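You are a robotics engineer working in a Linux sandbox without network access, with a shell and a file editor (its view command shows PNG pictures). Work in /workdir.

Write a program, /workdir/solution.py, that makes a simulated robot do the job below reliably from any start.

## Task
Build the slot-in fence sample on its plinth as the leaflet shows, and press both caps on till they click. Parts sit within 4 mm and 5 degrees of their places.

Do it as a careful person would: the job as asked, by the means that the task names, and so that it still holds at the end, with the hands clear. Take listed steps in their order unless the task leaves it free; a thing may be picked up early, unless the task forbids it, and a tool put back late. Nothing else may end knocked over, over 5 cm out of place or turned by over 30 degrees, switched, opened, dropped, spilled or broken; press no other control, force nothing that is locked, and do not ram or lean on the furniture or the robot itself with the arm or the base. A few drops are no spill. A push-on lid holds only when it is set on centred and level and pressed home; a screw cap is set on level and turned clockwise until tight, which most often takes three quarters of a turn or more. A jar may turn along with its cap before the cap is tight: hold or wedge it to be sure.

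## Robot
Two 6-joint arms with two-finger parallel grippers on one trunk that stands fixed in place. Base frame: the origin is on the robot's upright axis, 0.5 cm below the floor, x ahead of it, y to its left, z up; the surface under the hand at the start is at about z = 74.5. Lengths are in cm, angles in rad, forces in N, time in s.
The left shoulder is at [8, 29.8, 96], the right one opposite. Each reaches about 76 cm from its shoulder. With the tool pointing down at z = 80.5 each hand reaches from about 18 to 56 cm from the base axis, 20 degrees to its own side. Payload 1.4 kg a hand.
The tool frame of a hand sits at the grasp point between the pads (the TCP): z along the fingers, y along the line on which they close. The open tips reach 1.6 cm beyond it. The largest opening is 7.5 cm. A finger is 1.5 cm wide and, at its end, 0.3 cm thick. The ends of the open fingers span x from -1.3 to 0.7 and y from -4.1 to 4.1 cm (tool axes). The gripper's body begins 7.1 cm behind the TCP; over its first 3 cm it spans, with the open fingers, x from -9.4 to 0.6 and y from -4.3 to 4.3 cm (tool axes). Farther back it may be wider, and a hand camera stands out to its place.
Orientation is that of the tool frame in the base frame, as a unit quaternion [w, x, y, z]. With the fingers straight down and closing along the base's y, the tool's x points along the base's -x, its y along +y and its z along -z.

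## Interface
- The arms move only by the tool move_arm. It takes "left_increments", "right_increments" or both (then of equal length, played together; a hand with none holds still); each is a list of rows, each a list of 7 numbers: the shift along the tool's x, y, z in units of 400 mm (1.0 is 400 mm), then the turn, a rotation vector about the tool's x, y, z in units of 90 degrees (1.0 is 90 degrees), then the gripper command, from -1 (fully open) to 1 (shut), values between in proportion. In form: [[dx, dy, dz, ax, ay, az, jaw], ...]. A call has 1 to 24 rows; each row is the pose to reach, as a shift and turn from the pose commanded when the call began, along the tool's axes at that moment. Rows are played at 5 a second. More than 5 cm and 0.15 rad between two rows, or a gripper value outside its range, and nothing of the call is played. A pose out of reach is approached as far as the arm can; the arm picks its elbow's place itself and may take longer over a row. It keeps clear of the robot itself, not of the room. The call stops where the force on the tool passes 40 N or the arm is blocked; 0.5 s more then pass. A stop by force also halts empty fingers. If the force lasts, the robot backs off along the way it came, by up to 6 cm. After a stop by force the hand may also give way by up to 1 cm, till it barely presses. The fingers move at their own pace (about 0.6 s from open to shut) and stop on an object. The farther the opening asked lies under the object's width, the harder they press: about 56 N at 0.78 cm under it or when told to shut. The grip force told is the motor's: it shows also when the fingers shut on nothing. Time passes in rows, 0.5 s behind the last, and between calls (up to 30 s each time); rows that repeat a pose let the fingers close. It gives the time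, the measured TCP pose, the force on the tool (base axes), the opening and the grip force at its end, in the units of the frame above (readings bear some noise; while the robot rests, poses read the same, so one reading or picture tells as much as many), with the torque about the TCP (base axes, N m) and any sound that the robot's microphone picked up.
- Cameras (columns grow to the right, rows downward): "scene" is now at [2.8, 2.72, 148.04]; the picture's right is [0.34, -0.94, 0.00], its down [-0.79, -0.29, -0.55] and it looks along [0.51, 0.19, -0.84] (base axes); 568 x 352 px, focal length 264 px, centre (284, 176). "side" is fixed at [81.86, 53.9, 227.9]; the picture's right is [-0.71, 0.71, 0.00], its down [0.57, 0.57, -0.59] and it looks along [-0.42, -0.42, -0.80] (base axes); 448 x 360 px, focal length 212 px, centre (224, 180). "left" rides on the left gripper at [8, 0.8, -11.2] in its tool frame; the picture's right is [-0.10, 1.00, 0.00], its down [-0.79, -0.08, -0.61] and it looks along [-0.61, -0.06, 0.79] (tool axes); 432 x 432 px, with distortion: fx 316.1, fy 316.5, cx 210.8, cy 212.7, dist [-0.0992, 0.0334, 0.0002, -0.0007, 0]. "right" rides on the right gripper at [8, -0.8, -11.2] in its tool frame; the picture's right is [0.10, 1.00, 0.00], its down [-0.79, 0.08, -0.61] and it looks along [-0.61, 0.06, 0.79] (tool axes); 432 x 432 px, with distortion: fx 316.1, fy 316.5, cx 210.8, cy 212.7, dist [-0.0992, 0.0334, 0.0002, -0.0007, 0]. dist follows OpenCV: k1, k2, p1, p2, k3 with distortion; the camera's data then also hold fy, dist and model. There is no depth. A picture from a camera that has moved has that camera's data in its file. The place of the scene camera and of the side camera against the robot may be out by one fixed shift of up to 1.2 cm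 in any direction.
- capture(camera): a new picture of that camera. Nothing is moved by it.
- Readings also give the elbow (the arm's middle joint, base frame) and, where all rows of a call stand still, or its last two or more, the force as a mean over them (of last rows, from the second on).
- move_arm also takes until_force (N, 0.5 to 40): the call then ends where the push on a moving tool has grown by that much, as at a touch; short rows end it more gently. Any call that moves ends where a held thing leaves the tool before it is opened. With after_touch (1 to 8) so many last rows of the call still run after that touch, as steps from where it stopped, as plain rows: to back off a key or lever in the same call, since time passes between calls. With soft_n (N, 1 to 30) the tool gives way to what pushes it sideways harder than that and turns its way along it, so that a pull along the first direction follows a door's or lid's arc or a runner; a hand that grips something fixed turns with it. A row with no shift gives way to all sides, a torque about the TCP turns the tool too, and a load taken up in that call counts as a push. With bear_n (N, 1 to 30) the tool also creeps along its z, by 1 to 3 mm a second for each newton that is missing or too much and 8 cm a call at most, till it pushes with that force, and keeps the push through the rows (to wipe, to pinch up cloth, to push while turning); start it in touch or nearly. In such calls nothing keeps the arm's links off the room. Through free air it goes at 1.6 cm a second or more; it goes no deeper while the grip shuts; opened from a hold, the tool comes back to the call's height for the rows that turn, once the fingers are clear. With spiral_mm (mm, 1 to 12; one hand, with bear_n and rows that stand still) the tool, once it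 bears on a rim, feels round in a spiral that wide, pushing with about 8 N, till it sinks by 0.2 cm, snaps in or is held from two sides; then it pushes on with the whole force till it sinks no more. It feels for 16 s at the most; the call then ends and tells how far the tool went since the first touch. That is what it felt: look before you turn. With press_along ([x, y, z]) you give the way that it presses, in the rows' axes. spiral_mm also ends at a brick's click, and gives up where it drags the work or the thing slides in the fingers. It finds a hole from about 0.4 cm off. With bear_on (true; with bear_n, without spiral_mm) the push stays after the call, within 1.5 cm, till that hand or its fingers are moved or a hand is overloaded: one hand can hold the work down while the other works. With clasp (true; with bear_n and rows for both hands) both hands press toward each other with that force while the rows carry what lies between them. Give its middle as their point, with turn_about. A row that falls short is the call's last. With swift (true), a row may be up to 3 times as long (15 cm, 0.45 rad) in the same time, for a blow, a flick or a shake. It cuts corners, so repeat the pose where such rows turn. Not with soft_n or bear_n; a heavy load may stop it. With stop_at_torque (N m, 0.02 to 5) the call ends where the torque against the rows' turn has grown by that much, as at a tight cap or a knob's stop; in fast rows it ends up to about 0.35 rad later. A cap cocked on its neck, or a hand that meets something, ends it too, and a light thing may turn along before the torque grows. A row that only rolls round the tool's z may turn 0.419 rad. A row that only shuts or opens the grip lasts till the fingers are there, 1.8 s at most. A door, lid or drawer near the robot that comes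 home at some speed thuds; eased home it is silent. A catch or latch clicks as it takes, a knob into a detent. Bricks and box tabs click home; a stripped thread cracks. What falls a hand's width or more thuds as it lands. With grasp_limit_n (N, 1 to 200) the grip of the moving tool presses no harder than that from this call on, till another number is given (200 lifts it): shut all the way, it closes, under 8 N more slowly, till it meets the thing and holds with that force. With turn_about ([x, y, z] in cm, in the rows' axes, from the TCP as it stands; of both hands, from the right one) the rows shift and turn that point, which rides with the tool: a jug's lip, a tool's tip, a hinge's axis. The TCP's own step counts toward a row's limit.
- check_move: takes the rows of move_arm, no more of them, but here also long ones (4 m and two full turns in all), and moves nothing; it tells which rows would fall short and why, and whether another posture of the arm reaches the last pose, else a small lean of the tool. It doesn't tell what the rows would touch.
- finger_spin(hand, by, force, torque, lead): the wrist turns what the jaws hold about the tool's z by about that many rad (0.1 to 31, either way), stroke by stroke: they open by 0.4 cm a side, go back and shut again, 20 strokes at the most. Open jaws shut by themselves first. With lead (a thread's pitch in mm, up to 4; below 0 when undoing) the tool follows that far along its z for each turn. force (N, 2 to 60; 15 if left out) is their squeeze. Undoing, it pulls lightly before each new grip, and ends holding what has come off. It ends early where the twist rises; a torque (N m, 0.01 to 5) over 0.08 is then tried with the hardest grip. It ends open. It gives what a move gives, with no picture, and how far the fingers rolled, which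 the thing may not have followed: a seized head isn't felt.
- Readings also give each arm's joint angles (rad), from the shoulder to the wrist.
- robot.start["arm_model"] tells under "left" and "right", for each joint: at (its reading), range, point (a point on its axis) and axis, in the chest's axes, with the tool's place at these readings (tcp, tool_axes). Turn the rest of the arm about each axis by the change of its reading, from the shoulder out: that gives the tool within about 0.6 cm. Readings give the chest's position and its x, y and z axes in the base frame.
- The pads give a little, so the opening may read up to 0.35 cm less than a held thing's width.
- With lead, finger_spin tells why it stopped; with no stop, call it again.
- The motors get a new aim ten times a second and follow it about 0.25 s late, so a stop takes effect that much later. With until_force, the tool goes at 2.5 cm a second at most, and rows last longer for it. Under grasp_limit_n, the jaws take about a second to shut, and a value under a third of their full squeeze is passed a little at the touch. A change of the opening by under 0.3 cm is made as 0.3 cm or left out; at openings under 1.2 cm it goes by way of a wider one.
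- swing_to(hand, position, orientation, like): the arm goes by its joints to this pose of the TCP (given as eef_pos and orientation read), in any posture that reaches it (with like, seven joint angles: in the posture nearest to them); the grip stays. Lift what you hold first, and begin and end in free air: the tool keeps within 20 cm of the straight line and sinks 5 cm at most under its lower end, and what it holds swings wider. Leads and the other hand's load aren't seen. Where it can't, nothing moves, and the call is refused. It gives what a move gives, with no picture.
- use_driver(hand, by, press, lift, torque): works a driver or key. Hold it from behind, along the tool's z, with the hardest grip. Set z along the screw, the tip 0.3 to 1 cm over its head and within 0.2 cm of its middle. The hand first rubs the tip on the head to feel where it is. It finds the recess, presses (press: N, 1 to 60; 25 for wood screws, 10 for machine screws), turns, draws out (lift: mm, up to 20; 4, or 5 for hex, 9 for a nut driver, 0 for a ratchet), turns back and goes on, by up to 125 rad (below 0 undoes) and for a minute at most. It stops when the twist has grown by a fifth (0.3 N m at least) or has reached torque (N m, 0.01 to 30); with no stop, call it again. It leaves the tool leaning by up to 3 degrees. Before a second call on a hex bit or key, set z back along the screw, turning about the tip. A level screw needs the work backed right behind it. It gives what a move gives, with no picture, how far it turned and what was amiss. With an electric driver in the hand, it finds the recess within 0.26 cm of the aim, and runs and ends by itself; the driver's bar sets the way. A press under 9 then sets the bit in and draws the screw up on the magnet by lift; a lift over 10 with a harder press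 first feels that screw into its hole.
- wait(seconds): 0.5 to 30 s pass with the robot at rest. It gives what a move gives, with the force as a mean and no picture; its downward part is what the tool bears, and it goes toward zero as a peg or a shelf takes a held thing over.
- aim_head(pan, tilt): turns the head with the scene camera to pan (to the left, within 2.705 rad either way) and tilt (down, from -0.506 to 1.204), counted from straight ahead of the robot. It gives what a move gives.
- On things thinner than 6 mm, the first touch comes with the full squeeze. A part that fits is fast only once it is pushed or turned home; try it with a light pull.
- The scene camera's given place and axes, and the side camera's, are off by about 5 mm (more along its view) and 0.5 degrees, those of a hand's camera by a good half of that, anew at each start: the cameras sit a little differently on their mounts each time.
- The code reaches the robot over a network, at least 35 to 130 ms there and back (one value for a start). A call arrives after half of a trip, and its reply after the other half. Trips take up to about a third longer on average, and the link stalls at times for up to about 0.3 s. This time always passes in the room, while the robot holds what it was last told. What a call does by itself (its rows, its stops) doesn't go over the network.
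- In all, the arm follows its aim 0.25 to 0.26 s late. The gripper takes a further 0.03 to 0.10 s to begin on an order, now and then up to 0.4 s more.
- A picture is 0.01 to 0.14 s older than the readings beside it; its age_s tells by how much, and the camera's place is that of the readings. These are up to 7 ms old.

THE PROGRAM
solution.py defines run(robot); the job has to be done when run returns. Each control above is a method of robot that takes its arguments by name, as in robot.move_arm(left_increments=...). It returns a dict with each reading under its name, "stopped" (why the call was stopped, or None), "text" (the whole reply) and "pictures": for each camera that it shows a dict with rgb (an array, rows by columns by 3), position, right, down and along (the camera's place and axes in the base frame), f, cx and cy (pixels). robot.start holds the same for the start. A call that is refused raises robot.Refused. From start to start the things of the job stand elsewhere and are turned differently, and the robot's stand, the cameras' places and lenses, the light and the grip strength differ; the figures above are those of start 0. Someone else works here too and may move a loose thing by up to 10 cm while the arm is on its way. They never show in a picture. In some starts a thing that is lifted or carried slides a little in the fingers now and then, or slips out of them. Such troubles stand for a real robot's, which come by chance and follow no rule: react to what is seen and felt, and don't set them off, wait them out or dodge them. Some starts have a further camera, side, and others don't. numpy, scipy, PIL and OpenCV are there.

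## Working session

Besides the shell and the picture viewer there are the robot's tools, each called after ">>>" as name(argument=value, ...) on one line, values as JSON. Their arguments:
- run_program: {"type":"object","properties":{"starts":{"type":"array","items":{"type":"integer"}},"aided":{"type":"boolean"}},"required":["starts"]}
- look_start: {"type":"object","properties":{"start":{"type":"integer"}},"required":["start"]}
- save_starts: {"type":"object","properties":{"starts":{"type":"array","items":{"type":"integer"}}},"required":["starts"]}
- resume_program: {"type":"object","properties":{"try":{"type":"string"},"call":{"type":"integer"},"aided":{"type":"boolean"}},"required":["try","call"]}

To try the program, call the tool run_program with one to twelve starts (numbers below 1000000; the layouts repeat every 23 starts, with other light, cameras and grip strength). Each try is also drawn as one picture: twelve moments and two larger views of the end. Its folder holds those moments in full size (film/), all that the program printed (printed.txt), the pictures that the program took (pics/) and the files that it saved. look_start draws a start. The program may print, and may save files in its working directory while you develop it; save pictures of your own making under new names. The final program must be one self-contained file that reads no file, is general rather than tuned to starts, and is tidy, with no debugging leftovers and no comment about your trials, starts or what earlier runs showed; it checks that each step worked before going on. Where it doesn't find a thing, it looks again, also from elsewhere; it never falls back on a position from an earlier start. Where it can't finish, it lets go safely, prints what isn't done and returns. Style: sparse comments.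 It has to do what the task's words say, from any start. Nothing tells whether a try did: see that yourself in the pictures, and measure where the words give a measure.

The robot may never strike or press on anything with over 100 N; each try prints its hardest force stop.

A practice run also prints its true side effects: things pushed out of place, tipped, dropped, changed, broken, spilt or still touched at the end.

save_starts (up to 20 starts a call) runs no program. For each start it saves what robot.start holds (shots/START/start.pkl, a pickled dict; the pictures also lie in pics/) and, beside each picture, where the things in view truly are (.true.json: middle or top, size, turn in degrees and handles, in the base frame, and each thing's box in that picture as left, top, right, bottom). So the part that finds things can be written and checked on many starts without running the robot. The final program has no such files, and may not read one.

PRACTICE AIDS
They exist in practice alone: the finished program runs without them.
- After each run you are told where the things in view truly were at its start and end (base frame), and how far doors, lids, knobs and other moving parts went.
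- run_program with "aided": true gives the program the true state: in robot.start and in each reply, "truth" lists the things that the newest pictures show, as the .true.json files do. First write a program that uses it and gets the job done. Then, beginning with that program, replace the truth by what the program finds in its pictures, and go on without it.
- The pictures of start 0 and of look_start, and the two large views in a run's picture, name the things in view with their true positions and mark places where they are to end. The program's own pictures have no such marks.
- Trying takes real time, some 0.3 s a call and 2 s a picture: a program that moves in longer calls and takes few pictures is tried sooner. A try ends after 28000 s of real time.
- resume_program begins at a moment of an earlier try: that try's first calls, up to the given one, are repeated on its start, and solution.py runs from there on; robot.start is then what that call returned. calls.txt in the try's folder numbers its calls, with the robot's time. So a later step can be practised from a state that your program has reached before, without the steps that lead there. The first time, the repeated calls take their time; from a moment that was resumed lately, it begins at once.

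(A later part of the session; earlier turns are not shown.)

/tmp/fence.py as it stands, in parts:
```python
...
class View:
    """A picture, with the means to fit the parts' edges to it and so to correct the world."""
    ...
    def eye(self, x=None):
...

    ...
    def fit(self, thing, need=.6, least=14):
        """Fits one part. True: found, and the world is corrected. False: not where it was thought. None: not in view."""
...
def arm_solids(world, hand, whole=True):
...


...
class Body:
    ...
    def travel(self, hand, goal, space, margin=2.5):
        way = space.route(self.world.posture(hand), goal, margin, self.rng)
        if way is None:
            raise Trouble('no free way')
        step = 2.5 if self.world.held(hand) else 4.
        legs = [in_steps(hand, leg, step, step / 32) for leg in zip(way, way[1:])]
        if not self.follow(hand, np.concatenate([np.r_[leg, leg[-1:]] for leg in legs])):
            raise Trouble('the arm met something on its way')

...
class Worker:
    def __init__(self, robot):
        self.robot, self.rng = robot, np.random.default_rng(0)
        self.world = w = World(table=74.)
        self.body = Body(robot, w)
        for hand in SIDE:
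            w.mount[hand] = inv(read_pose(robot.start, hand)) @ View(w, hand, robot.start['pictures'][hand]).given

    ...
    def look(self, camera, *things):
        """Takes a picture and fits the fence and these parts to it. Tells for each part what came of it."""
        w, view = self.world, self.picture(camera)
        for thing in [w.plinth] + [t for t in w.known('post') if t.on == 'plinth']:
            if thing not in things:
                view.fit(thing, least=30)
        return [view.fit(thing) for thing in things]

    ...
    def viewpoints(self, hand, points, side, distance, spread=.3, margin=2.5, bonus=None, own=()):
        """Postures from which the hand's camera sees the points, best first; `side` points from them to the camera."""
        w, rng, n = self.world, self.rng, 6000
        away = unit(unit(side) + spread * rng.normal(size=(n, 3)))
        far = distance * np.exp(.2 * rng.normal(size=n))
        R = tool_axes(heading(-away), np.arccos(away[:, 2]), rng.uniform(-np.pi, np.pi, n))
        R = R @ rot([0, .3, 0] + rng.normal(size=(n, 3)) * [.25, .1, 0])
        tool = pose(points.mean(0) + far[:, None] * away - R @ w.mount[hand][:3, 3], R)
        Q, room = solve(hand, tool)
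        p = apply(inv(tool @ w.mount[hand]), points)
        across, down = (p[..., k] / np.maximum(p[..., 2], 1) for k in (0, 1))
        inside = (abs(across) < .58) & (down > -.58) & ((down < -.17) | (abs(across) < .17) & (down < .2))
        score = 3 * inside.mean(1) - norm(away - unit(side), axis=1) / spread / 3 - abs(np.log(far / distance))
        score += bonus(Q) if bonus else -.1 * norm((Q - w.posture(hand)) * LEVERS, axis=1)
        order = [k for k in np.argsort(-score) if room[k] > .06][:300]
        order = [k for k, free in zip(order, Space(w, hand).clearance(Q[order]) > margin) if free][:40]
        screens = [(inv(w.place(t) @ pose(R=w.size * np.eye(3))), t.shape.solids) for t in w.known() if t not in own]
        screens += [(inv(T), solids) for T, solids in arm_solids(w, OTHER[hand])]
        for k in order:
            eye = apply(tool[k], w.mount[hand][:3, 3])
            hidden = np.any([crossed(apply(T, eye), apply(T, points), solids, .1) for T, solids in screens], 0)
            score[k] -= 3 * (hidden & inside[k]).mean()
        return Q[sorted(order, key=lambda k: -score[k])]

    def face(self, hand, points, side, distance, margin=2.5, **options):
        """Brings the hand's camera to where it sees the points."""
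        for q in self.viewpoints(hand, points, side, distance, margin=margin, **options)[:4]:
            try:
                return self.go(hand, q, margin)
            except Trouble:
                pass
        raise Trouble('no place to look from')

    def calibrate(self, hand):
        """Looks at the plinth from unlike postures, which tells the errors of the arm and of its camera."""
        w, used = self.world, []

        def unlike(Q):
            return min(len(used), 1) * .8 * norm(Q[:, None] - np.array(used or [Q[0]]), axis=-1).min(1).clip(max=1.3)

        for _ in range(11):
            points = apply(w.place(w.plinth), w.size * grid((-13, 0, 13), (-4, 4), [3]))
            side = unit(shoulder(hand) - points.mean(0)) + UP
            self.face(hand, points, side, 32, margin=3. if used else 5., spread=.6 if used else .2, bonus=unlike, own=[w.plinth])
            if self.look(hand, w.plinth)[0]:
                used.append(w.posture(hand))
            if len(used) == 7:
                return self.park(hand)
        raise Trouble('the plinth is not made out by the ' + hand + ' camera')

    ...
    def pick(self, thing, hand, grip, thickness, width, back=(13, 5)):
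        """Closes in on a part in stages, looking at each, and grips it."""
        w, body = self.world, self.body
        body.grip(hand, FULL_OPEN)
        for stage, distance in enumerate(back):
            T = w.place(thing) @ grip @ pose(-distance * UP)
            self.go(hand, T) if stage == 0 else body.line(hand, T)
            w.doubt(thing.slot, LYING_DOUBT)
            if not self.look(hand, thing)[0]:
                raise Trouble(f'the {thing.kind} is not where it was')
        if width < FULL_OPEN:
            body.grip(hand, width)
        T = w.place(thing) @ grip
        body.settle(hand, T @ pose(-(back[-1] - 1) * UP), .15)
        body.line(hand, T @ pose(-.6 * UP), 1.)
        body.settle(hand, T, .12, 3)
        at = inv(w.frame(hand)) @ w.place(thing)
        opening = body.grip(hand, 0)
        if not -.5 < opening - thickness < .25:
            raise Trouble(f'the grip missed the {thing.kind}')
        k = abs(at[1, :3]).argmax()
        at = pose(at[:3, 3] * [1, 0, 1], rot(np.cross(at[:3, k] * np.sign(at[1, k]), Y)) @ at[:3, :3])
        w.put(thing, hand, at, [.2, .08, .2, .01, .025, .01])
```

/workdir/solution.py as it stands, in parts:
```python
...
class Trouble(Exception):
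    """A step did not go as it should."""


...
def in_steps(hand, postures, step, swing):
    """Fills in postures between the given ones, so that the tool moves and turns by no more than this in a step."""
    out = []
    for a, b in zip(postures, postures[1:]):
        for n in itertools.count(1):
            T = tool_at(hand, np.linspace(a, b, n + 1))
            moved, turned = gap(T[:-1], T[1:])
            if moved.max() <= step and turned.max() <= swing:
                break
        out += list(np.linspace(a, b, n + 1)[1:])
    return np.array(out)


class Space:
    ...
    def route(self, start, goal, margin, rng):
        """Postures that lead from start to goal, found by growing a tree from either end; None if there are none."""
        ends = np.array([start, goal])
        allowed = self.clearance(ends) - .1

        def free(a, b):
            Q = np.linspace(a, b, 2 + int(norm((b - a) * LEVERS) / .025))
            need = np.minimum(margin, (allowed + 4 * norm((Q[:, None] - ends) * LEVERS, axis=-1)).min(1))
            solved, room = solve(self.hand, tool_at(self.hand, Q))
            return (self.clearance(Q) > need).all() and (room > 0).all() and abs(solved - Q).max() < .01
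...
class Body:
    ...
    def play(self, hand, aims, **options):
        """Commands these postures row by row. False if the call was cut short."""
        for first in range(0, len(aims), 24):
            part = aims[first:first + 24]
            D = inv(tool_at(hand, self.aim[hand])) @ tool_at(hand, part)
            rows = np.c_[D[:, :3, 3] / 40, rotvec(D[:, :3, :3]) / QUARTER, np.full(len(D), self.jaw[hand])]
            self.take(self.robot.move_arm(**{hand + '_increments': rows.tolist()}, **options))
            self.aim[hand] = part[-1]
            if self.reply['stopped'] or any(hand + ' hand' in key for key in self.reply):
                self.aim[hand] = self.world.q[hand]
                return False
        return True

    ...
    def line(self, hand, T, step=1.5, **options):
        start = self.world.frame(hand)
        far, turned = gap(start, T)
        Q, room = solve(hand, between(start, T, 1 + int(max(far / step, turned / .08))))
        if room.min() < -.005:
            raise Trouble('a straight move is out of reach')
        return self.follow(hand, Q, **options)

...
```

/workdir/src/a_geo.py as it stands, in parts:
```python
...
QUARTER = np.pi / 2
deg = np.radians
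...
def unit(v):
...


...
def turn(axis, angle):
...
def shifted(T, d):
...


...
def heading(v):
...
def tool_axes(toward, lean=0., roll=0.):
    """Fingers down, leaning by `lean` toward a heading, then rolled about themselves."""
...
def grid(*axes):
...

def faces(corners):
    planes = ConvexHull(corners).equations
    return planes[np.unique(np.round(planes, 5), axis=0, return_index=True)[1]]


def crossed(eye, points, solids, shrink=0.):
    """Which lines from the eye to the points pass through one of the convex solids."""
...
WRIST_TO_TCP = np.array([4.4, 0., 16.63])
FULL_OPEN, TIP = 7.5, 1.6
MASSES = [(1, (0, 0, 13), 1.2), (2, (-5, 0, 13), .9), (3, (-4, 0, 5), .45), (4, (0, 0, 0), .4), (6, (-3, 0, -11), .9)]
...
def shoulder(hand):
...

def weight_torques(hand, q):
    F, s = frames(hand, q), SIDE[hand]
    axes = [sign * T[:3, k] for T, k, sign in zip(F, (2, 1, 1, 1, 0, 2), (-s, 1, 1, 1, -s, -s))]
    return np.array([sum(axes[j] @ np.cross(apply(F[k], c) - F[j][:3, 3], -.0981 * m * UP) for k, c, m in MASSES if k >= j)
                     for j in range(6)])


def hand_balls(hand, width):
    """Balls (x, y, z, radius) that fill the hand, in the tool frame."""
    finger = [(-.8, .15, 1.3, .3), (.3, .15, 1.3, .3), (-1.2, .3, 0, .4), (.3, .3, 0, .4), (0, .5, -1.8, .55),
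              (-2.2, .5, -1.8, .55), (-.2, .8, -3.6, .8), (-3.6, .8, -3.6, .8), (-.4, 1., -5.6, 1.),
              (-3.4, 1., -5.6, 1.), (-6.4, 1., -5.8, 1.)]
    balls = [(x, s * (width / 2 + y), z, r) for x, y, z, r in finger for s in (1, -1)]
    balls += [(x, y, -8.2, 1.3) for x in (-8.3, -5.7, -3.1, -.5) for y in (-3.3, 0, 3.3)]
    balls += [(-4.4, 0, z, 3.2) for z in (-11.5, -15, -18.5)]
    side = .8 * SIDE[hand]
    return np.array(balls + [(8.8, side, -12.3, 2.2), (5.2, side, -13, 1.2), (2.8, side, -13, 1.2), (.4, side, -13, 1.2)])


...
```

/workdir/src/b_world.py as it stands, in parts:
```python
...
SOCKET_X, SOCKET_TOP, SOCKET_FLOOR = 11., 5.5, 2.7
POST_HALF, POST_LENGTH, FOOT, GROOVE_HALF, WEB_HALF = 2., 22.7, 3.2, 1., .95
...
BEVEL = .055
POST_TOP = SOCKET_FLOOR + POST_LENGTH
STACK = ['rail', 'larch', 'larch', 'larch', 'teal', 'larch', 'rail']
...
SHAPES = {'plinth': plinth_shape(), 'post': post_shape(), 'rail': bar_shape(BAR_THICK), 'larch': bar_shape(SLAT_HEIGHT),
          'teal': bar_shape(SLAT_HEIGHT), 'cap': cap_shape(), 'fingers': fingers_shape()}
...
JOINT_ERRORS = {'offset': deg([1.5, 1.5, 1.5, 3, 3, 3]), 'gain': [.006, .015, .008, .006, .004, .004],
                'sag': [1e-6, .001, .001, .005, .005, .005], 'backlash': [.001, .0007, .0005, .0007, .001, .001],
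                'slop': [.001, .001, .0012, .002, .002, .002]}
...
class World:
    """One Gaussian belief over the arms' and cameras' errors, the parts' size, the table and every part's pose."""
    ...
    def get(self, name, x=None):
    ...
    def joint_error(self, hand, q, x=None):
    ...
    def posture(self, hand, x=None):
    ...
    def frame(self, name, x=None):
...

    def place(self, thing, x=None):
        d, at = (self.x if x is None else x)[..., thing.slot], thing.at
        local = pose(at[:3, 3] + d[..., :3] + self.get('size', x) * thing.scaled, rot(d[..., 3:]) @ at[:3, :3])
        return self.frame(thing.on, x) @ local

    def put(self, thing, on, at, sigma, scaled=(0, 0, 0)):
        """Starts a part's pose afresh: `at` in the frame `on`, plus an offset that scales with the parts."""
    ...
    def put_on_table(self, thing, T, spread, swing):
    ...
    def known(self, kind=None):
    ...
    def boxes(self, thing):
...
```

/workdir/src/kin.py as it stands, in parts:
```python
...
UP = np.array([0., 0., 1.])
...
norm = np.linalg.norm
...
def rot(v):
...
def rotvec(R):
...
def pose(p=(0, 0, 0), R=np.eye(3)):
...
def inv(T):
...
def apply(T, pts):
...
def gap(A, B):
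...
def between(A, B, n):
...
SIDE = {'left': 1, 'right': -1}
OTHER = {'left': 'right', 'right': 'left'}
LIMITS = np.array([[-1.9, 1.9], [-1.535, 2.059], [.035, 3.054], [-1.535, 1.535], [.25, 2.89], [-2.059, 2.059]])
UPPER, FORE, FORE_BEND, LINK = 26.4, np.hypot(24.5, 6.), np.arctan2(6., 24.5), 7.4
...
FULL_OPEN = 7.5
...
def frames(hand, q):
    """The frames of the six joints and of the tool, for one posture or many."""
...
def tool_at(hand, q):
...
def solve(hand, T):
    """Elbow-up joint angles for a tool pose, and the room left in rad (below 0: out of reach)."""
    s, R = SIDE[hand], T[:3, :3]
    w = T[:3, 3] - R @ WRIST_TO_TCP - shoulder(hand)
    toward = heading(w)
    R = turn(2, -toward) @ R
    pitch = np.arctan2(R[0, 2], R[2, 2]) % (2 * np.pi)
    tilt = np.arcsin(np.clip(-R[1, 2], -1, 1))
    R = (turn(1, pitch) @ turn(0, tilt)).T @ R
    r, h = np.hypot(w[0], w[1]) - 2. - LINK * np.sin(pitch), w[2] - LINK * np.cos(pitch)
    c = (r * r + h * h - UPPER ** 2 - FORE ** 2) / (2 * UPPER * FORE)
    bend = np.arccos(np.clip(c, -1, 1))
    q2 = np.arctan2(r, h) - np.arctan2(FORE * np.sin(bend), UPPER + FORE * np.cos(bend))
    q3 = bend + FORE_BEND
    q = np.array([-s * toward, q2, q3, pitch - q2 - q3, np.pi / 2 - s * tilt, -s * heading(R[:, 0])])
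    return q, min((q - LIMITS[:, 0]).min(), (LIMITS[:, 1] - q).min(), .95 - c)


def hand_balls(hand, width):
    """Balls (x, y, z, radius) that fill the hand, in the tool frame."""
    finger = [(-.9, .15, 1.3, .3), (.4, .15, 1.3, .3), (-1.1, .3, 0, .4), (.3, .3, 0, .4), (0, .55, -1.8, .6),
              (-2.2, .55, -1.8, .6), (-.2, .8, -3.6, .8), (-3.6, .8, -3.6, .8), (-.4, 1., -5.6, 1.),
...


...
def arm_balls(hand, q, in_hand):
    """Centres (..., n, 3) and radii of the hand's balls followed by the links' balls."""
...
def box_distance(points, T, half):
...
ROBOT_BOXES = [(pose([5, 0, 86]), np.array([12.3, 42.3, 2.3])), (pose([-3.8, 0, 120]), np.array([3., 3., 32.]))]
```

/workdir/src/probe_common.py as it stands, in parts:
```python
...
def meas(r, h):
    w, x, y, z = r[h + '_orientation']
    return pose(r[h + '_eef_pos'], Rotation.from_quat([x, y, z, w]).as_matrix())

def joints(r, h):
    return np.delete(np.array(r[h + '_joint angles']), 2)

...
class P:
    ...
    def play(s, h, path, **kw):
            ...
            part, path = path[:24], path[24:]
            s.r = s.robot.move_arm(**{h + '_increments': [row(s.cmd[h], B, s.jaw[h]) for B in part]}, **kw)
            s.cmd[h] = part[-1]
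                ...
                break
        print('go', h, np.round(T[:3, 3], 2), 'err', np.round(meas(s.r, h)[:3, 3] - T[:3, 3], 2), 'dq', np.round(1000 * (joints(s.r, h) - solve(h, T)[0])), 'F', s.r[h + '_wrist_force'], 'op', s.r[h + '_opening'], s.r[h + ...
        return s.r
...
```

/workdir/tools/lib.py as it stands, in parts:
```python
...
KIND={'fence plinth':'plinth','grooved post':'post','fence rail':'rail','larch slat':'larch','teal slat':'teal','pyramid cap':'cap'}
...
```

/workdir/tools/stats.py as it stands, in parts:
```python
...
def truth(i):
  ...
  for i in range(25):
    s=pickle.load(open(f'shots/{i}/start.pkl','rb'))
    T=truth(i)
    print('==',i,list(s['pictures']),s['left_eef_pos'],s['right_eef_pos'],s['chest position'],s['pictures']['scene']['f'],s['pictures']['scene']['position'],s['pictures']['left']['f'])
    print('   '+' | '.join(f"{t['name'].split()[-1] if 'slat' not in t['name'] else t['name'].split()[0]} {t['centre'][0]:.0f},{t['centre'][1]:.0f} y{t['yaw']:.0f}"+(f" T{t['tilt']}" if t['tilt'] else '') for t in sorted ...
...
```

```bash
cd /workdir && mkdir -p old/v1 && cp src/*.py old/v1/ && mv src/kin.py src/p*.py src/x1.py src/x2.py old/ && python - <<'EOF'
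import re
s=open('src/a_geo.py').read()
a=s.index('def weight_torques'); b=s.index('def hand_balls')
s=s[:a]+'''def torques(hand, q, loads):
    """The joint torques (N m) from loads, each given as (frame, point in it, force in base axes)."""
    F, s = np.array(frames(hand, q)), SIDE[hand]
    axes = F[np.arange(6), :3, (2, 1, 1, 1, 0, 2)] * np.array([-s, 1, 1, 1, -s, -s])[:, None]
    return sum((axes * np.cross(apply(F[k], point) - F[:6, :3, 3], force)).sum(1) * (np.arange(6) <= k) / 100
               for k, point, force in loads)


def weight_torques(hand, q):
    return torques(hand, q, [(k, centre, -9.81 * mass * UP) for k, centre, mass in MASSES])


'''+s[b:]
s=s.replace('''def faces(corners)''','''def ball_distance(centres, others, radii):
    return (norm(centres[..., None, :] - others[..., None, :, :], axis=-1) - radii).min(-1)


def faces(corners)''')
s=s.replace("finger = [(-.8, .15, 1.3, .3), (.3, .15, 1.3, .3), (-1.2, .3, 0, .4)","finger = [(-.3, .15, 1.3, .3), (.3, .15, 1.3, .3), (-1.2, .3, 0, .4)")
open('src/a_geo.py','w').write(s)
EOF
cat > src/d_motion.py <<'EOF'
# ---------------------------------------------------------------- moving

STIFFNESS = np.array([80., 80., 80., 10., 10., 10.])
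FRICTION = np.array([.004, .007, .007, .009, .008, .006])
WEIGHTS = {'post': 2.4, 'rail': 1., 'larch': .6, 'teal': .6, 'cap': .4}
LEVERS = np.array([1., 1., .8, .5, .4, .3])
SHAKE = np.linspace([2.2, 2., -2., 3., 3., 3.], [.9, .9, -.9, 1., 1., 1.], 14) * (-1) ** np.arange(14)[:, None]


class Trouble(Exception):
    """A step did not go as it should."""


def read_pose(reply, hand):
    w, x, y, z = reply[hand + '_orientation']
    return pose(reply[hand + '_eef_pos'], Rotation.from_quat([x, y, z, w]).as_matrix())


def in_steps(hand, postures, step, swing):
    """Fills in postures between the given ones, so that the tool moves and turns by no more than this in a step."""
    out = []
    for a, b in zip(postures, postures[1:]):
        for n in itertools.count(1):
            T = tool_at(hand, np.linspace(a, b, n + 1))
            moved, turned = gap(T[:-1], T[1:])
            if moved.max() <= step and turned.max() <= swing:
                break
        out += list(np.linspace(a, b, n + 1)[1:])
    return np.array(out)


def part_balls(thing, T, size):
    half = thing.shape.half * size
    radius = np.sort(half)[:2].mean() if thing.kind != 'cap' else half[2]
    centres = grid(*[np.linspace(-max(h - radius, 0), max(h - radius, 0), int(np.ceil(h / radius * 1.3 - .6))) for h in half])
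    return np.c_[apply(T, centres), np.full(len(centres), radius * 1.15)]


def laden_balls(world, hand):
    balls, held = hand_balls(hand, world.opening[hand] if world.held(hand) else FULL_OPEN), world.held(hand)
    return np.r_[balls, part_balls(held, world.local(held), world.size)] if held else balls


class Space:
    """The room that one arm has among all that is known; `others` are postures of the other arm to keep clear of."""

    def __init__(self, world, hand, others=(), skip=(), balls=None):
        self.hand, self.table = hand, world.table
        self.balls = laden_balls(world, hand) if balls is None else balls
        self.boxes = ROBOT_BOXES + [box for t in world.known() if t not in skip and t.on not in SIDE for box in world.boxes(t)]
        self.others = [arm_balls(OTHER[hand], q, laden_balls(world, OTHER[hand])) for q in others]

    def clearance(self, q, floor=0.):
        centres, radii = arm_balls(self.hand, q, self.balls)
        d = centres[..., 2] - self.table + floor
        for T, half in self.boxes:
            d = np.minimum(d, box_distance(centres, T, half))
        for other in self.others:
            d = np.minimum(d, ball_distance(centres, *other) - .5)
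        return (d - radii).min(-1)

    def route(self, start, goal, margin, rng):
        """Postures that lead from start to goal, found by growing a tree from either end; None if there are none."""
        ends = np.array([start, goal])
        allowed = self.clearance(ends) - .1

        def free(a, b):
            Q = np.linspace(a, b, 2 + int(norm((b - a) * LEVERS) / .025))
            need = np.minimum(margin, (allowed + 4 * norm((Q[:, None] - ends) * LEVERS, axis=-1)).min(1))
            solved, room = solve(self.hand, tool_at(self.hand, Q))
            return (room > -.02).all() and abs(solved - Q).max() < .01 and (self.clearance(Q) > need).all()

        def grow(tree, target, limit):
            way = min(tree, key=lambda way: norm((way[-1] - target) * LEVERS))
            q = way[-1] + (target - way[-1]) * min(1, limit / (norm((target - way[-1]) * LEVERS) + 1e-9))
            if free(way[-1], q):
                tree.append(way + [q])
                return tree[-1]

        if free(start, goal):
            return [start, goal]
        trees = [[start]], [[goal]]
        for k in range(900):
            target = ends[rng.integers(2)] + rng.normal(0, rng.choice([.15, .4, .8]), 6)
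            near = grow(trees[k % 2], target.clip(LIMITS[:, 0] + .05, LIMITS[:, 1] - .05), .3)
            far = near and grow(trees[1 - k % 2], near[-1], 9.)
            if far:
                way = (far + near[-2::-1]) if k % 2 else (near + far[-2::-1])
                short = way[:1]
                while len(way) > 1:
                    way = way[next(j for j in range(len(way) - 1, 0, -1) if j == 1 or free(way[0], way[j])):]
                    short.append(way[0])
                return short
        return None


class Lag:
    """Learns how far each joint stays behind its command, through friction, its own weight and the load's."""

    def __init__(self):
        ones, weights = np.ones(6), np.array(list(WEIGHTS.values()))
        self.x = np.r_[np.tile(np.r_[FRICTION, .05 * ones, 0 * ones, 0 * ones], 2), weights]
        self.P = np.diag(np.r_[np.tile(np.r_[.4 * FRICTION, .04 * ones, .03 * ones, .001 * ones], 2), .1 * weights + .4] ** 2)

    def terms(self, hand, q, way, load):
        A, first, sag = np.zeros((6, len(self.x))), 24 * (hand == 'right'), weight_torques(hand, q) / STIFFNESS
        A[:, first:first + 24] = np.hstack([np.diag(way), np.diag(way * abs(sag)), np.diag(sag), np.eye(6)])
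        if load:
            A[:, 48 + list(WEIGHTS).index(load[0])] = torques(hand, q, [(6, load[1], UP)]) / STIFFNESS
        return A

    def expect(self, *case):
        return self.terms(*case) @ self.x

    def learn(self, lag, joints, *case):
        A = self.terms(*case)[joints]
        miss, S = lag[joints] - A @ self.x, A @ self.P @ A.T
        S += np.diag(np.maximum(.003 ** 2, miss ** 2 / 4 - S.diagonal()))
        K = self.P @ A.T @ inv(S)
        self.x, self.P = self.x + K @ miss, self.P - K @ A @ self.P


class Body:
    """Moves the arms to true poses, allowing for their errors and for their soft, sticking joints."""

    def __init__(self, robot, world):
        self.robot, self.world, self.rng, self.lag = robot, world, np.random.default_rng(0), Lag()
        self.take(robot.start)
        self.aim, self.unsure = dict(world.q), set(SIDE)
        self.jaw, self.way = {hand: -1. for hand in SIDE}, {hand: np.zeros(6) for hand in SIDE}

    def take(self, reply):
        self.reply = reply
        for hand in SIDE:
            self.world.moved(hand, np.delete(reply[hand + '_joint angles'], 2))
            self.world.opening[hand] = reply[hand + '_opening']

    def load(self, hand):
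        held = self.world.held(hand)
        return held and (held.kind, self.world.local(held)[:3, 3])

    def anchor(self, hand):
        """Rows count from the commanded pose, which is not told. Commanding a pose outright makes it known."""
        q = self.world.q[hand]
        T = tool_at(hand, q)
        try:
            self.take(self.robot.swing_to(hand=hand, position=T[:3, 3].tolist(), like=np.insert(q, 2, 0).tolist(),
                                          orientation=np.roll(Rotation.from_matrix(T[:3, :3]).as_quat(), 1).tolist()))
        except self.robot.Refused:
            return
        self.aim[hand] = q
        self.unsure.discard(hand)

    def play(self, hand, aims, **options):
        """Commands these postures row by row."""
        aims = in_steps(hand, [self.aim[hand], *aims], 4.8, .14)
        for first in range(0, len(aims), 24):
            part = aims[first:first + 24]
            D = inv(tool_at(hand, self.aim[hand])) @ tool_at(hand, part)
            rows = np.c_[D[:, :3, 3] / 40, rotvec(D[:, :3, :3]) / QUARTER, np.full(len(D), self.jaw[hand])]
            self.take(self.robot.move_arm(**{hand + '_increments': rows.tolist()}, **options))
            self.aim[hand] = part[-1]
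            if self.reply['stopped'] or any(hand + ' hand' in key for key in self.reply):
                self.aim[hand] = self.world.q[hand]
                self.unsure.add(hand)
                raise Trouble(f'the {hand} arm was stopped: ' + (self.reply['stopped'] or 'out of reach'))

    def follow(self, hand, postures, free=True, push=None, **options):
        """Goes through true postures, aiming each joint beyond its goal by its lag, and by what a push (N) takes."""
        w, load, aims = self.world, self.load(hand), []
        at, way, run = w.posture(hand), self.way[hand], np.zeros(6)
        for k, q in enumerate(postures):
            step = np.where(abs(q - at) > .002, q - at, 0)
            run = np.where(step * run < 0, step, run + step)
            way, at = np.where(step, np.sign(step), way), at + step
            error = w.joint_error(hand, q) + w.get((hand, 'backlash')) * np.where(run, way - w.way[hand], 0)
            aims.append(q - error + self.lag.expect(hand, q, way, load))
            if push is not None:
                aims[-1] += torques(hand, q, [(6, load[1] if load else TIP * UP, push[k])]) / STIFFNESS
        self.way[hand] = way
        self.play(hand, aims + aims[-1:], **options)
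        if free and abs(run).max() > .015:
            self.lag.learn(self.aim[hand] - w.q[hand], abs(run) > .015, hand, at, way, load)

    def straight(self, hand, poses, step):
        poses, path = [self.world.frame(hand), *poses], []
        for A, B in zip(poses, poses[1:]):
            far, turned = gap(A, B)
            path += list(between(A, B, 1 + int(max(far, turned * 16) / step)))
        Q, room = solve(hand, np.array(path))
        if room.min() < -.02:
            raise Trouble('a straight move is out of reach')
        return Q

    def line(self, hand, *poses, step=1.5, **options):
        self.follow(hand, self.straight(hand, poses, step), **options)

    def settle(self, hand, T, free=True):
        """Goes to a pose close by with a fading shake, which leaves each joint in the middle of its friction."""
        w, q, load, still = self.world, self.straight(hand, [T], 9.)[-1], self.load(hand), np.zeros(6)
        rest = self.lag.expect(hand, q, still, load)
        friction = np.maximum(self.lag.expect(hand, q, still + 1, load) - rest, FRICTION / 2)
        aim = q - w.joint_error(hand, q) + rest
        self.way[hand] = still
        self.play(hand, [*(aim + SHAKE * friction), aim])
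        if free:
            self.lag.learn(aim - w.q[hand], still == 0, hand, q, still, load)

    def travel(self, hand, goal, space, margin):
        """Goes round all that is in the way. False if no way is found."""
        way = space.route(self.world.posture(hand), goal, margin, self.rng)
        if way is None:
            return False
        if hand in self.unsure:
            self.anchor(hand)
        step = 3. if self.world.held(hand) else 4.
        legs = [in_steps(hand, leg, step, step / 30) for leg in zip(way, way[1:])]
        self.follow(hand, np.concatenate([np.r_[leg, leg[-1:]] for leg in legs]))
        return True

    def spread(self, hand, width):
        """Sets the opening for the moves to come."""
        self.jaw[hand] = float(np.clip(1 - 2 * width / FULL_OPEN, -1, 1))

    def grip(self, hand, width, **options):
        self.spread(hand, width)
        self.play(hand, [self.aim[hand]] * 2, **options)
        return self.world.opening[hand]


EOF
python - <<'EOF'
s=open('/workdir/src/b_world.py').read()
s=s.replace('''    def place(self, thing, x=None):
        d, at = (self.x if x is None else x)[..., thing.slot], thing.at
        local = pose(at[:3, 3] + d[..., :3] + self.get('size', x) * thing.scaled, rot(d[..., 3:]) @ at[:3, :3])
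        return self.frame(thing.on, x) @ local
''','''    def local(self, thing, x=None):
        d, at = (self.x if x is None else x)[..., thing.slot], thing.at
        return pose(at[:3, 3] + d[..., :3] + self.get('size', x) * thing.scaled, rot(d[..., 3:]) @ at[:3, :3])

    def place(self, thing, x=None):
        return self.frame(thing.on, x) @ self.local(thing, x)

    def reach(self, hand, T):
        """As solve, with the room that is left to the true joints and to their commands alike."""
        q, room = solve(hand, T)
        commanded = q - self.get((hand, 'offset'))
        spare = np.minimum(commanded - LIMITS[:, 0], LIMITS[:, 1] - commanded).min(-1)
        return q, np.minimum(room, np.minimum(spare, .96 - np.cos(commanded[..., 2] - FORE_BEND)))
''')
open('/workdir/src/b_world.py','w').write(s)
EOF
grep -n "def solve" -B2 -A3 old/kin.py | head; grep -n "0.96\|\.96" old/*.py | head -5; cat tools/reach.py | head -30
```

```text
116-
117-
118:def solve(hand, T):
119-    """Elbow-up joint angles for a tool pose, and the room left in rad (below 0: out of reach)."""
120-    s, R = SIDE[hand], T[:3, :3]
121-    w = T[:3, 3] - R @ WRIST_TO_TCP - shoulder(hand)
import sys; sys.path[:0]=['src','tools']
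from kin import *
from stats import truth
np.set_printoptions(precision=2,suppress=True,linewidth=220)
def lay(i):
    T=truth(i); p=[t for t in T if 'plinth' in t['name']][0]
    return T,pose([*p['centre'][:2],p['foot_top_z'][0]],turn(2,deg(p['yaw']))),p['size'][0]/34
if __name__=='__main__':
 for i in range(23):
    T,P,s=lay(i); n=heading(P[:3,1]); out=[]
    for h in SIDE:
        best=[]
        for roll in (1,-1):
          for psi in deg(np.arange(-30,41,5)):
            for off in (-3,0,4,6):
                R=tool_axes(n,np.pi/2,roll*np.pi/2); xs=R[:,0]
                R=R@turn(1,-psi)
                room=[solve(h,pose(apply(P,[0,0,z*s])+off*xs,R))[1] for z in (8,14,20,28)]
                best.append((min(room),roll,round(np.degrees(psi)),off))
        b=max(best); b0=max(x for x in best if x[3]==4 and abs(x[2])<=10)
        out.append('%s any %.2f r%d psi%d o%d | o4 %.2f r%d psi%d'%(h[0],*b,*b0[:3]))
    caps=[]
    for sx in (-1,1):
        L=[]
        for h in SIDE:
            ok=[l for l in range(0,91,2) for k in range(4) if min(solve(h,pose(apply(P,[11*sx*s,0,25*s+dz]),tool_axes(n+k*np.pi/2,deg(l))))[1] for dz in (.5,3))>.03]
            L.append(min(ok,default=-1))
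        caps.append(L)
    print(i,np.round(P[:2,3]),out,'cap min lean',caps)
```

```bash
cd /workdir && cat > src/e_skill.py <<'EOF'
# ---------------------------------------------------------------- looking, picking up and handing over

PARKED = {'left': np.array([-1.4, -.2, 1.7, 1.2, QUARTER, 0]), 'right': np.array([-1.1, -.2, 1.7, 1.2, QUARTER, 0])}
LYING_DOUBT = np.array([.25, .25, .01, .001, .001, .03])
HELD_DOUBT = np.array([.15, .02, .15, .004, .02, .004])
SPARE = 1.8


def grips(kind, size):
    """All the ways to hold a part: tool poses in its frame, their costs, and its width between the fingers."""
    half, out = SHAPES[kind].half * size, []
    for close, enter, free in itertools.permutations(range(3)):
        if kind == 'cap' and enter == 2:
            ways = grid([1], range(-180, 180, 10), (-1.2, 0, 1.2))
        elif kind != 'cap' and free == half.argmax():
            ways = grid((1, -1), range(-50, 51, 10), (-6, -4, -2, 0, 2, 4, 6) if kind != 'post' else (0, 3, 6, 8))
        else:
            continue
        for (side, lean, along), flip in itertools.product(ways, (1, -1)):
            z, y = -side * np.eye(3)[enter], flip * np.eye(3)[close]
            pinch = along * size * np.eye(3)[free] + (half[enter] - (.7 if kind == 'cap' else .8)) * z
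            T = pose(pinch, np.c_[np.cross(y, z), y, z] @ turn(1, deg(lean))) @ pose([-.15, 0, .45 - TIP])
            cost = .3 * abs(apply(T, .7 * UP)[free]) if kind == 'cap' else .05 * abs(along) + (lean / 70) ** 2
            out.append((T, cost, 2 * half[close]))
    poses, costs, widths = map(np.array, zip(*out))
    body = hand_balls('left', 0.)[FINGER_BALLS:]
    clear = (box_distance(apply(poses, body[:, :3]), np.eye(4), half) - body[:, 3]).min(1) > 1.2
    return poses[clear], costs[clear], widths[clear]


class Worker:
    def __init__(self, robot):
        self.robot, self.rng = robot, np.random.default_rng(0)
        self.world = w = World(table=74.)
        self.body = Body(robot, w)
        for hand in SIDE:
            w.mount[hand] = inv(read_pose(robot.start, hand)) @ View(w, hand, robot.start['pictures'][hand]).given

    def picture(self, camera):
        return View(self.world, camera, self.robot.capture(camera=camera)['pictures'][camera])

    def look(self, camera, *things):
        """Takes a picture and fits the fence and these parts to it. Tells for each part what came of it."""
        w, view = self.world, self.picture(camera)
        for thing in [w.plinth] + [t for t in w.known('post') if t.on == 'plinth']:
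            if thing not in things:
                view.fit(thing, least=30)
        return [view.fit(thing) for thing in things]

    def go(self, hand, T, margin=2.5):
        """Travels to a tool pose or a posture. The other arm makes way if it has to and holds nothing."""
        w, other = self.world, OTHER[hand]
        q, room = w.reach(hand, T) if np.ndim(T) == 2 else (T, 1)
        if room < -.02:
            raise Trouble('out of reach')
        if not self.body.travel(hand, q, Space(w, hand, [w.posture(other)]), margin):
            raise Trouble('no free way')

    def park(self, *hands):
        for hand in hands:
            if norm(self.world.posture(hand) - PARKED[hand]) > .2:
                self.go(hand, PARKED[hand])

    def make_way(self, hand, postures):
        """Moves this arm toward its parking place till it is well clear of these postures of the other arm."""
        w = self.world
        way = np.linspace(w.posture(hand), PARKED[hand], 12)
        postures = [*np.linspace(w.posture(OTHER[hand]), postures[0], 4)[1:-1], *postures]
        clear = (Space(w, hand, postures, skip=w.things).clearance(way, 9.) > 3.5) & (Space(w, hand).clearance(way) > 1.5)
        if not clear[0]:
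            self.go(hand, way[clear.argmax()] if clear.any() else PARKED[hand])

    def viewpoints(self, hand, points, side, distance, spread=.3, margin=2.5, bonus=None, own=(), others=()):
        """Postures from which the hand's camera sees the points, best first; `side` points from them to the camera."""
        w, rng, n = self.world, self.rng, 6000
        away = unit(unit(side) + spread * rng.normal(size=(n, 3)))
        far = distance * np.exp(.2 * rng.normal(size=n))
        R = tool_axes(heading(-away), np.arccos(away[:, 2]), rng.uniform(-np.pi, np.pi, n))
        R = R @ rot([0, .3, 0] + rng.normal(size=(n, 3)) * [.25, .1, 0])
        tool = pose(points.mean(0) + far[:, None] * away - R @ w.mount[hand][:3, 3], R)
        Q, room = w.reach(hand, tool)
        p = apply(inv(tool @ w.mount[hand]), points)
        across, down = (p[..., k] / np.maximum(p[..., 2], 1) for k in (0, 1))
        inside = (abs(across) < .58) & (down > -.58) & ((down < -.17) | (abs(across) < .17) & (down < .2))
        score = 3 * inside.mean(1) - norm(away - unit(side), axis=1) / spread / 3 - abs(np.log(far / distance))
        score += bonus(Q) if bonus else -.1 * norm((Q - w.posture(hand)) * LEVERS, axis=1)
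        order = [k for k in np.argsort(-score) if room[k] > .06][:300]
        clear = Space(w, hand, [w.posture(OTHER[hand]), *others]).clearance(Q[order]) > margin
        order = list(np.array(order, int)[clear][:40])
        screens = [(inv(w.place(t) @ pose(R=w.size * np.eye(3))), t.shape.solids) for t in w.known() if t not in own]
        screens += [(inv(T), solids) for T, solids in arm_solids(w, OTHER[hand])]
        for k in order:
            eye = apply(tool[k], w.mount[hand][:3, 3])
            hidden = np.any([crossed(apply(T, eye), apply(T, points), solids, .1) for T, solids in screens], 0)
            score[k] -= 3 * (hidden & inside[k]).mean()
        return Q[sorted(order, key=lambda k: -score[k])]

    def face(self, hand, points, side, distance, margin=2.5, **options):
        """Brings the hand's camera to where it sees the points."""
        w = self.world
        self.body.spread(hand, FULL_OPEN)
        for q in self.viewpoints(hand, points, side, distance, margin=margin, **options)[:4]:
            if self.body.travel(hand, q, Space(w, hand, [w.posture(OTHER[hand])]), margin):
                return
        raise Trouble('no place to look from')

    def calibrate(self, hand):
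        """Looks at the plinth from unlike postures, which tells the errors of the arm and of its camera."""
        w, used = self.world, []

        def unlike(Q):
            return min(len(used), 1) * .8 * norm(Q[:, None] - np.array(used or [Q[0]]), axis=-1).min(1).clip(max=1.3)

        for _ in range(11):
            points = apply(w.place(w.plinth), w.size * grid((-13, 0, 13), (-4, 4), [3]))
            side = unit(shoulder(hand) - points.mean(0)) + UP
            self.face(hand, points, side, 32, margin=3. if used else 5., spread=.6 if used else .2, bonus=unlike, own=[w.plinth])
            if self.look(hand, w.plinth)[0]:
                used.append(w.posture(hand))
            if len(used) == 7:
                return self.park(hand)
        raise Trouble('the plinth is not made out by the ' + hand + ' camera')

    def rate(self, hand, thing, holds, widths, course):
        """What it costs to bring a part through these poses with each grip, the hand coming or going at the last."""
        w, tools = self.world, np.array(course)[:, None] @ holds
        Q, room = w.reach(hand, np.r_[tools, tools[-1:] @ pose(-5 * UP)])
        room, free = room.min(0), np.zeros(len(holds))
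        for width in np.unique(widths):
            some, balls = (widths == width) & (room > .03), hand_balls(hand, width + SPARE)
            balls[:, 3] += np.clip(-.1 * balls[:, 2], 0, .5)
            space = Space(w, hand, skip=[thing], balls=balls)
            free[some] = np.where(space.clearance(Q[:, some]).min(0) > .02, space.clearance(Q[:, some], 1.).min(0), 0)
        return np.where(free > .2, 4 * np.maximum(.25 - room, 0) + np.maximum(1 - free, 0), np.inf)

    def meeting(self, thing, giver, holds, widths, first, final):
        """The cheapest hand-over: its cost, the two grips, and where the part is held for it."""
        w, rng, taker, n = self.world, self.rng, OTHER[giver], 2500
        pairs = grid(*[np.argsort(cost)[:min(70, np.isfinite(cost).sum())] for cost in (first, final)]).astype(int).reshape(-1, 2)
        best, tried = (np.inf,), 0
        for a, b in sorted(pairs, key=lambda pair: first[pair[0]] + final[pair[1]]):
            if first[a] + final[b] > best[0] or tried > 40:
                break
            A, B = hand_balls(giver, widths[a] + SPARE), hand_balls(taker, widths[b] + SPARE)
            D = pose(grid([0], [0], (0, 2, 4, 0, 0))) @ inv(holds[a]) @ holds[b] @ pose(grid([0], [0], (0, 0, 0, -2, -4)))
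            apart = (ball_distance(apply(D, B[:, :3]), A[:, :3], A[:, 3]) - B[:, 3]).min()
            if apart < .8:
                continue
            tried += 1
            T = w.place(w.plinth) @ pose(rng.uniform([-15, -26, 9], [30, -13, 22], (n, 3)), Rotation.random(n, rng).as_matrix())
            (Qa, room_a), (Qb, room_b) = (w.reach(hand, np.array([T @ holds[k], T @ holds[k] @ pose(-7 * UP)]))
                                          for hand, k in ((giver, a), (taker, b)))
            room = np.minimum(room_a, room_b).min(0)
            way = norm((Qa[0] - solve(giver, w.place(thing) @ holds[a])[0]) * LEVERS, axis=1)
            cost = first[a] + final[b] + max(1.5 - apart, 0) + 3 * np.maximum(.3 - room, 0) + .3 * way
            for k in [k for k in np.argsort(cost) if room[k] > .08 and cost[k] < best[0]][:12]:
                sides = ((giver, Qa, Qb, np.r_[A, part_balls(thing, inv(holds[a]), w.size)]), (taker, Qb, Qa, B))
                bodies = [arm_balls(hand, Q[0, k], balls[FINGER_BALLS:len(B)]) for hand, Q, _, balls in sides]
                if min(Space(w, hand, skip=[thing], balls=balls).clearance(Q[:, k]).min() for hand, Q, _, balls in sides) > 2.5 \
                        and (ball_distance(bodies[0][0], *bodies[1]) - bodies[0][1]).min() > 1.5:
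                    best = cost[k], a, b, T[k]
                    break
        return best

    def take(self, thing, hand, hold, width, back):
        """Closes in on a part in stages, looking at each, and grips it."""
        w, body = self.world, self.body
        doubt = HELD_DOUBT if thing.on in SIDE else LYING_DOUBT
        body.spread(hand, FULL_OPEN)
        for stage, distance in enumerate(back):
            T = w.place(thing) @ hold @ pose(-distance * UP)
            self.go(hand, T) if stage == 0 else body.line(hand, T, step=2.5)
            body.spread(hand, width + SPARE)
            w.doubt(thing.slot, doubt)
            if not self.look(hand, thing)[0]:
                raise Trouble(f'the {thing.kind} is not where it was')
        body.line(hand, w.place(thing) @ hold, step=1.)
        at = inv(w.frame(hand)) @ w.place(thing)
        opening = body.grip(hand, 0)
        print('  took', thing.kind, hand, 'off', (hold @ at)[:3, 3], 'opening', opening, width)
        if not -.5 < opening - width < .25:
            raise Trouble(f'the grip missed the {thing.kind}')
        k = abs(at[1, :3]).argmax()
        at = pose(R=rot(np.cross(at[:3, k] * np.sign(at[1, k]), Y))) @ at
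        w.put(thing, hand, pose(at[:3, 3] * [1, 0, 1], at[:3, :3]), [.2, .08, .2, .01, .025, .01])

    def pick(self, thing, hand, hold, width):
        w, T = self.world, self.world.place(thing) @ hold
        far = np.arange(5, 14)
        Q, room = w.reach(hand, T @ pose(-far[:, None] * UP))
        good = np.cumprod((room > .03) & (Space(w, hand, skip=[thing]).clearance(Q) > 1)).sum()
        self.make_way(OTHER[hand], [Q[max(good - 1, 0)], solve(hand, T)[0]])
        self.take(thing, hand, hold, width, (far[max(good - 1, 0)], 5 if thing.kind == 'post' else 4))
        self.body.line(hand, shifted(w.frame(hand), 4 * UP))

    def tool_for(self, thing, T):
        return T @ inv(self.world.local(thing))

    def hand_over(self, thing, T, hold, width):
        w, giver, taker = self.world, thing.on, OTHER[thing.on]
        self.make_way(taker, [solve(giver, self.tool_for(thing, T))[0]])
        self.go(giver, self.tool_for(thing, T))
        self.take(thing, taker, hold, width, (7, 4))
        self.body.grip(giver, w.opening[giver] + SPARE)
        self.body.line(giver, w.frame(giver) @ pose(-7 * UP))
        self.body.grip(giver, FULL_OPEN)
        self.look(giver, thing)

    def fetch(self, thing, courses):
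        """Gets a part into a hand that can bring it along one of the courses."""
        w, T = self.world, self.world.place(thing)
        holds, costs, widths = grips(thing.kind, w.size)
        final = {hand: costs + np.min([self.rate(hand, thing, holds, widths, c) for c in courses], 0) for hand in SIDE}
        first = {hand: costs + self.rate(hand, thing, holds, widths, [shifted(T, 4 * UP), T]) for hand in SIDE}
        cost, hand = min(((first[hand] + final[hand]).min(), hand) for hand in SIDE)
        print('fetch', thing.kind, T[:3, 3], 'first', [round(c.min(), 2) for c in first.values()], 'final', [round(c.min(), 2) for c in final.values()], 'direct', cost)
        if cost < np.inf:
            k = (first[hand] + final[hand]).argmin()
            return self.pick(thing, hand, holds[k], widths[k])
        plans = {hand: self.meeting(thing, hand, holds, widths, first[hand], final[OTHER[hand]]) for hand in SIDE}
        hand = min(SIDE, key=lambda hand: plans[hand][0])
        if plans[hand][0] < np.inf:
            _, a, b, place = plans[hand]
            self.pick(thing, hand, holds[a], widths[a])
            return self.hand_over(thing, place, holds[b], widths[b])
        raise Trouble('no way to take it')


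EOF
sed -i 's/^FULL_OPEN, TIP = 7.5, 1.6/FULL_OPEN, TIP, FINGER_BALLS = 7.5, 1.6, 22/' src/a_geo.py
cat > tools/plan.py <<'EOF'
from lib import *
os.chdir('/workdir'); from stats import truth
class R: pass
def setup(i):
    r=R(); r.start=pickle.load(open(f'shots/{i}/start.pkl','rb')); job=Worker(r); w=job.world; T=truth(i)
    p=[t for t in T if 'plinth' in t['name']][0]; w.x[w.slots['size']]=p['size'][0]/34; w.x[w.slots['table']]=p['foot_top_z'][0]
    for t in T:
        k=KIND.get(t['name'])
        if k: w.put_on_table([a for a in w.things if a.kind==k and not a.on][0],pose(t['centre'],turn(2,deg(t['yaw']))),.3,.02)
    return job,w
def plan(job,thing,courses):
    w=job.world; T=w.place(thing); t0=time.time()
    holds, costs, widths = grips(thing.kind, w.size)
    final = {hand: costs + np.min([job.rate(hand, thing, holds, widths, c) for c in courses], 0) for hand in SIDE}
    first = {hand: costs + job.rate(hand, thing, holds, widths, [shifted(T, 4 * UP), T]) for hand in SIDE}
    d=[(first[h]+final[h]).min() for h in SIDE]
    if min(d)<np.inf: return '%s D%s%.1f'%(thing.kind[0],'lr'[np.argmin(d)],min(d))
    m=[job.meeting(thing,h,holds,widths,first[h],final[OTHER[h]])[0] for h in SIDE]
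    if min(m)<np.inf: return '%s H%s%.1f'%(thing.kind[0],'lr'[np.argmin(m)],min(m))
    return '%s X%s/%s'%(thing.kind[0],''.join(h[0] for h in SIDE if first[h].min()<np.inf),''.join(h[0] for h in SIDE if final[h].min()<np.inf))
if __name__=='__main__':
  for i in map(int,sys.argv[1:]):
    job,w=setup(i); P=w.place(w.plinth); s=w.size; out=[]; t0=time.time()
    for sx in (-1,1):
        c=[t for t in w.known('post') if t.on=='table']
        if not c: out.append('?'); continue
        post=min(c,key=lambda t:-sx*(inv(P)@w.place(t))[0,3]); at=np.array([sx*SOCKET_X,0,SOCKET_FLOOR+POST_LENGTH/2])
        out.append(plan(job,post,[[P@pose(s*at+l*UP,turn(2,k*np.pi)) for l in (5,0)] for k in (0,1)])); w.put(post,'plinth',pose(),[.1]*6,at)
    z=SOCKET_FLOOR+FOOT
    for kind in STACK:
        c=[t for t in w.known(kind) if t.on=='table']; h=SHAPES[kind].half[2]+BEVEL
        if c:
            bar=min(c,key=lambda t:w.place(t)[0,3])
            out.append(plan(job,bar,[[P@pose(l*UP,turn(2,k*np.pi)) for l in np.linspace(s*(POST_TOP+h)+2.5,s*(z+h)+2.2,4)] for k in (0,1)])); w.put(bar,'plinth',pose(),[.1]*6,(z+h)*UP)
        else: out.append('?')
        z+=2*h
    for sx in (-1,1):
        c=[t for t in w.known('cap') if t.on=='table']
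        if not c: out.append('?'); continue
        cap=min(c,key=lambda t:-sx*(inv(P)@w.place(t))[0,3]); at=np.array([sx*SOCKET_X,0,POST_TOP+.2])
        out.append(plan(job,cap,[[P@pose(s*at+l*UP,turn(2,k*QUARTER)) for l in (3,0)] for k in range(4)])); w.put(cap,'plinth',pose(),[.1]*6,at)
    print(i,' | '.join(out),'%.0fs'%(time.time()-t0),flush=True)
EOF
cd tools; export OMP_NUM_THREADS=1; python -c "import lib"; (python plan.py 0 1 2 3 4 5 6 7 8 9 10 11 > /tmp/p1 2>&1 & sleep 2; python plan.py 12 13 14 15 16 17 18 19 20 21 22 > /tmp/p2 2>&1; wait); cat /tmp/p1 /tmp/p2
```

```text
0 p Dl0.2 | p Dl0.0 | r Hl0.6 | l Hl0.8 | l Hl0.7 | l Hl0.9 | t Hl0.9 | l X/lr | r Hr0.7 | c Dl0.9 | c Dl1.3 5s
1 p X/lr | p Dr0.2 | r Hl0.5 | l Hl0.8 | l Hl0.7 | l Hl2.0 | t Hl0.8 | l X/lr | r Dl2.0 | c Dl0.8 | c Hl1.1 5s
2 p Dl0.2 | p Dr1.7 | r Hl0.4 | l Hl0.8 | l Hl1.0 | l Hl0.7 | t Hl0.8 | l X/lr | r Hl0.6 | c Dl0.8 | c Dl1.1 5s
3 p Dl0.2 | p Dr0.2 | r Hl0.5 | l Hl0.7 | l Hl0.6 | l Hl1.5 | t Hl1.0 | l X/lr | r Hr0.8 | c Dl0.9 | c Hl1.0 6s
4 p Dl0.2 | p Dr0.2 | r Hl0.5 | l Hl0.9 | l Hl0.7 | l Hl0.8 | t Hl0.8 | l X/lr | r Hl0.9 | c Dl0.8 | c Dl1.4 5s
5 p Dl0.2 | p Dr0.1 | r Hl0.5 | l Hl0.7 | l Hl0.7 | l Hl1.7 | t Hl0.9 | l Hr1.9 | r Hr0.9 | c Dl0.9 | c Hl0.9 6s
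6 p Dl0.3 | p Dr0.3 | r Hr0.6 | l Hl0.8 | l Hr0.7 | l Hr0.7 | t Hl2.1 | l X/lr | r Hl0.8 | c Hr1.6 | c Hl1.1 7s
7 p Dl0.1 | p Dr0.2 | r Hl0.6 | l Hl0.7 | l Hl0.7 | l Hr0.7 | t Hl0.7 | l Hl2.0 | r Dl2.8 | c Dl0.8 | c Hl1.2 7s
8 p Dl0.2 | p Dr0.2 | r Hr0.5 | l Hr0.7 | l Hl0.7 | l Hr0.7 | t Hl1.5 | l X/lr | r Hl0.8 | c Dl2.3 | c Hl1.2 6s
9 p Dl0.2 | p Dr0.0 | r Hr1.3 | l Hl0.9 | l Hl0.7 | l Hr0.8 | t Hl1.0 | l X/lr | r Hl1.1 | c Dl0.9 | c Hr1.1 5s
10 p Dl0.3 | p Dr0.2 | r Hl0.5 | l Hl0.7 | l Hl0.7 | l Hl1.0 | t Hl1.3 | l X/lr | r Hr0.7 | c Dl0.8 | c Dl1.6 5s
11 p Dl0.2 | p Dr0.2 | r Hl0.8 | l Hl0.8 | l Hl0.8 | l X/lr | t Hl0.8 | l X/lr | r Hr0.6 | c Dl0.9 | c Hl1.1 4s
12 p Dl0.2 | p Dr0.2 | r Hl0.5 | l Hl0.7 | l Hl1.0 | l Hr1.2 | t Hl1.0 | l X/lr | r Hl0.6 | c Dl0.8 | c Dl1.6 6s
13 p Dl0.2 | p Dr0.0 | r Hl0.5 | l Hl0.9 | l Hl0.8 | l Hr0.7 | t Hl1.3 | l X/lr | r Hl0.8 | c Dl1.1 | c Dr1.5 6s
14 p Dl0.2 | p Dr0.2 | r Hl0.5 | l Hl0.8 | l Hl0.6 | l Hr0.7 | t Hl0.8 | l Hl1.3 | r Hr0.7 | c Dl0.9 | c Hl1.1 6s
15 p Dl0.2 | p Dr0.2 | r Hl0.4 | l Hl0.9 | l Hl0.9 | l Hl2.1 | t Hl0.9 | l Hr1.7 | r Dl2.3 | c Dl0.8 | c Hl1.2 6s
16 p Dl0.3 | p Dr0.2 | r Hl0.5 | l Hl0.7 | l Hl0.8 | l Hr0.8 | t Hl1.2 | l X/lr | r Hr0.8 | c Dl0.9 | c Hl1.1 6s
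17 p Dl0.2 | p Dr0.2 | r Hl0.5 | l Hl0.7 | l Hr0.7 | l Hr0.7 | t Hl0.9 | l X/lr | r Hl1.0 | c Dl1.6 | c Hl1.1 6s
18 p Dl0.3 | p Dr0.2 | r Hl0.6 | l Hl0.8 | l Hr1.3 | l X/lr | t Hl1.0 | l X/lr | r Hr0.7 | c Dl0.8 | c Dl1.5 5s
19 p Dl0.7 | p Dr0.2 | r Hl0.5 | l Hl0.8 | l Hl0.7 | l Hl0.8 | t Hl1.2 | l Hl0.9 | r Hr0.7 | c Dl0.9 | c Dl1.1 6s
20 p Dl0.2 | p Dr0.3 | r Hl0.5 | l Hl0.8 | l Hl0.7 | l Hl1.0 | t Hl0.9 | l X/lr | r Hl0.9 | c Dl0.8 | c Dl0.9 5s
21 p Dl0.2 | p Dr0.2 | r Hl0.6 | l Hl0.7 | l Hl0.7 | l X/lr | t Hl1.1 | l Hr1.8 | r Hr0.7 | c Dl0.8 | c Dl0.9 5s
22 p Dl0.8 | p Dr0.2 | r Hl0.5 | l Hl0.8 | l Hr0.7 | l Hr0.7 | t X/lr | l X/lr | r Hl1.1 | c Dl1.2 | c Hl1.1 5s
```

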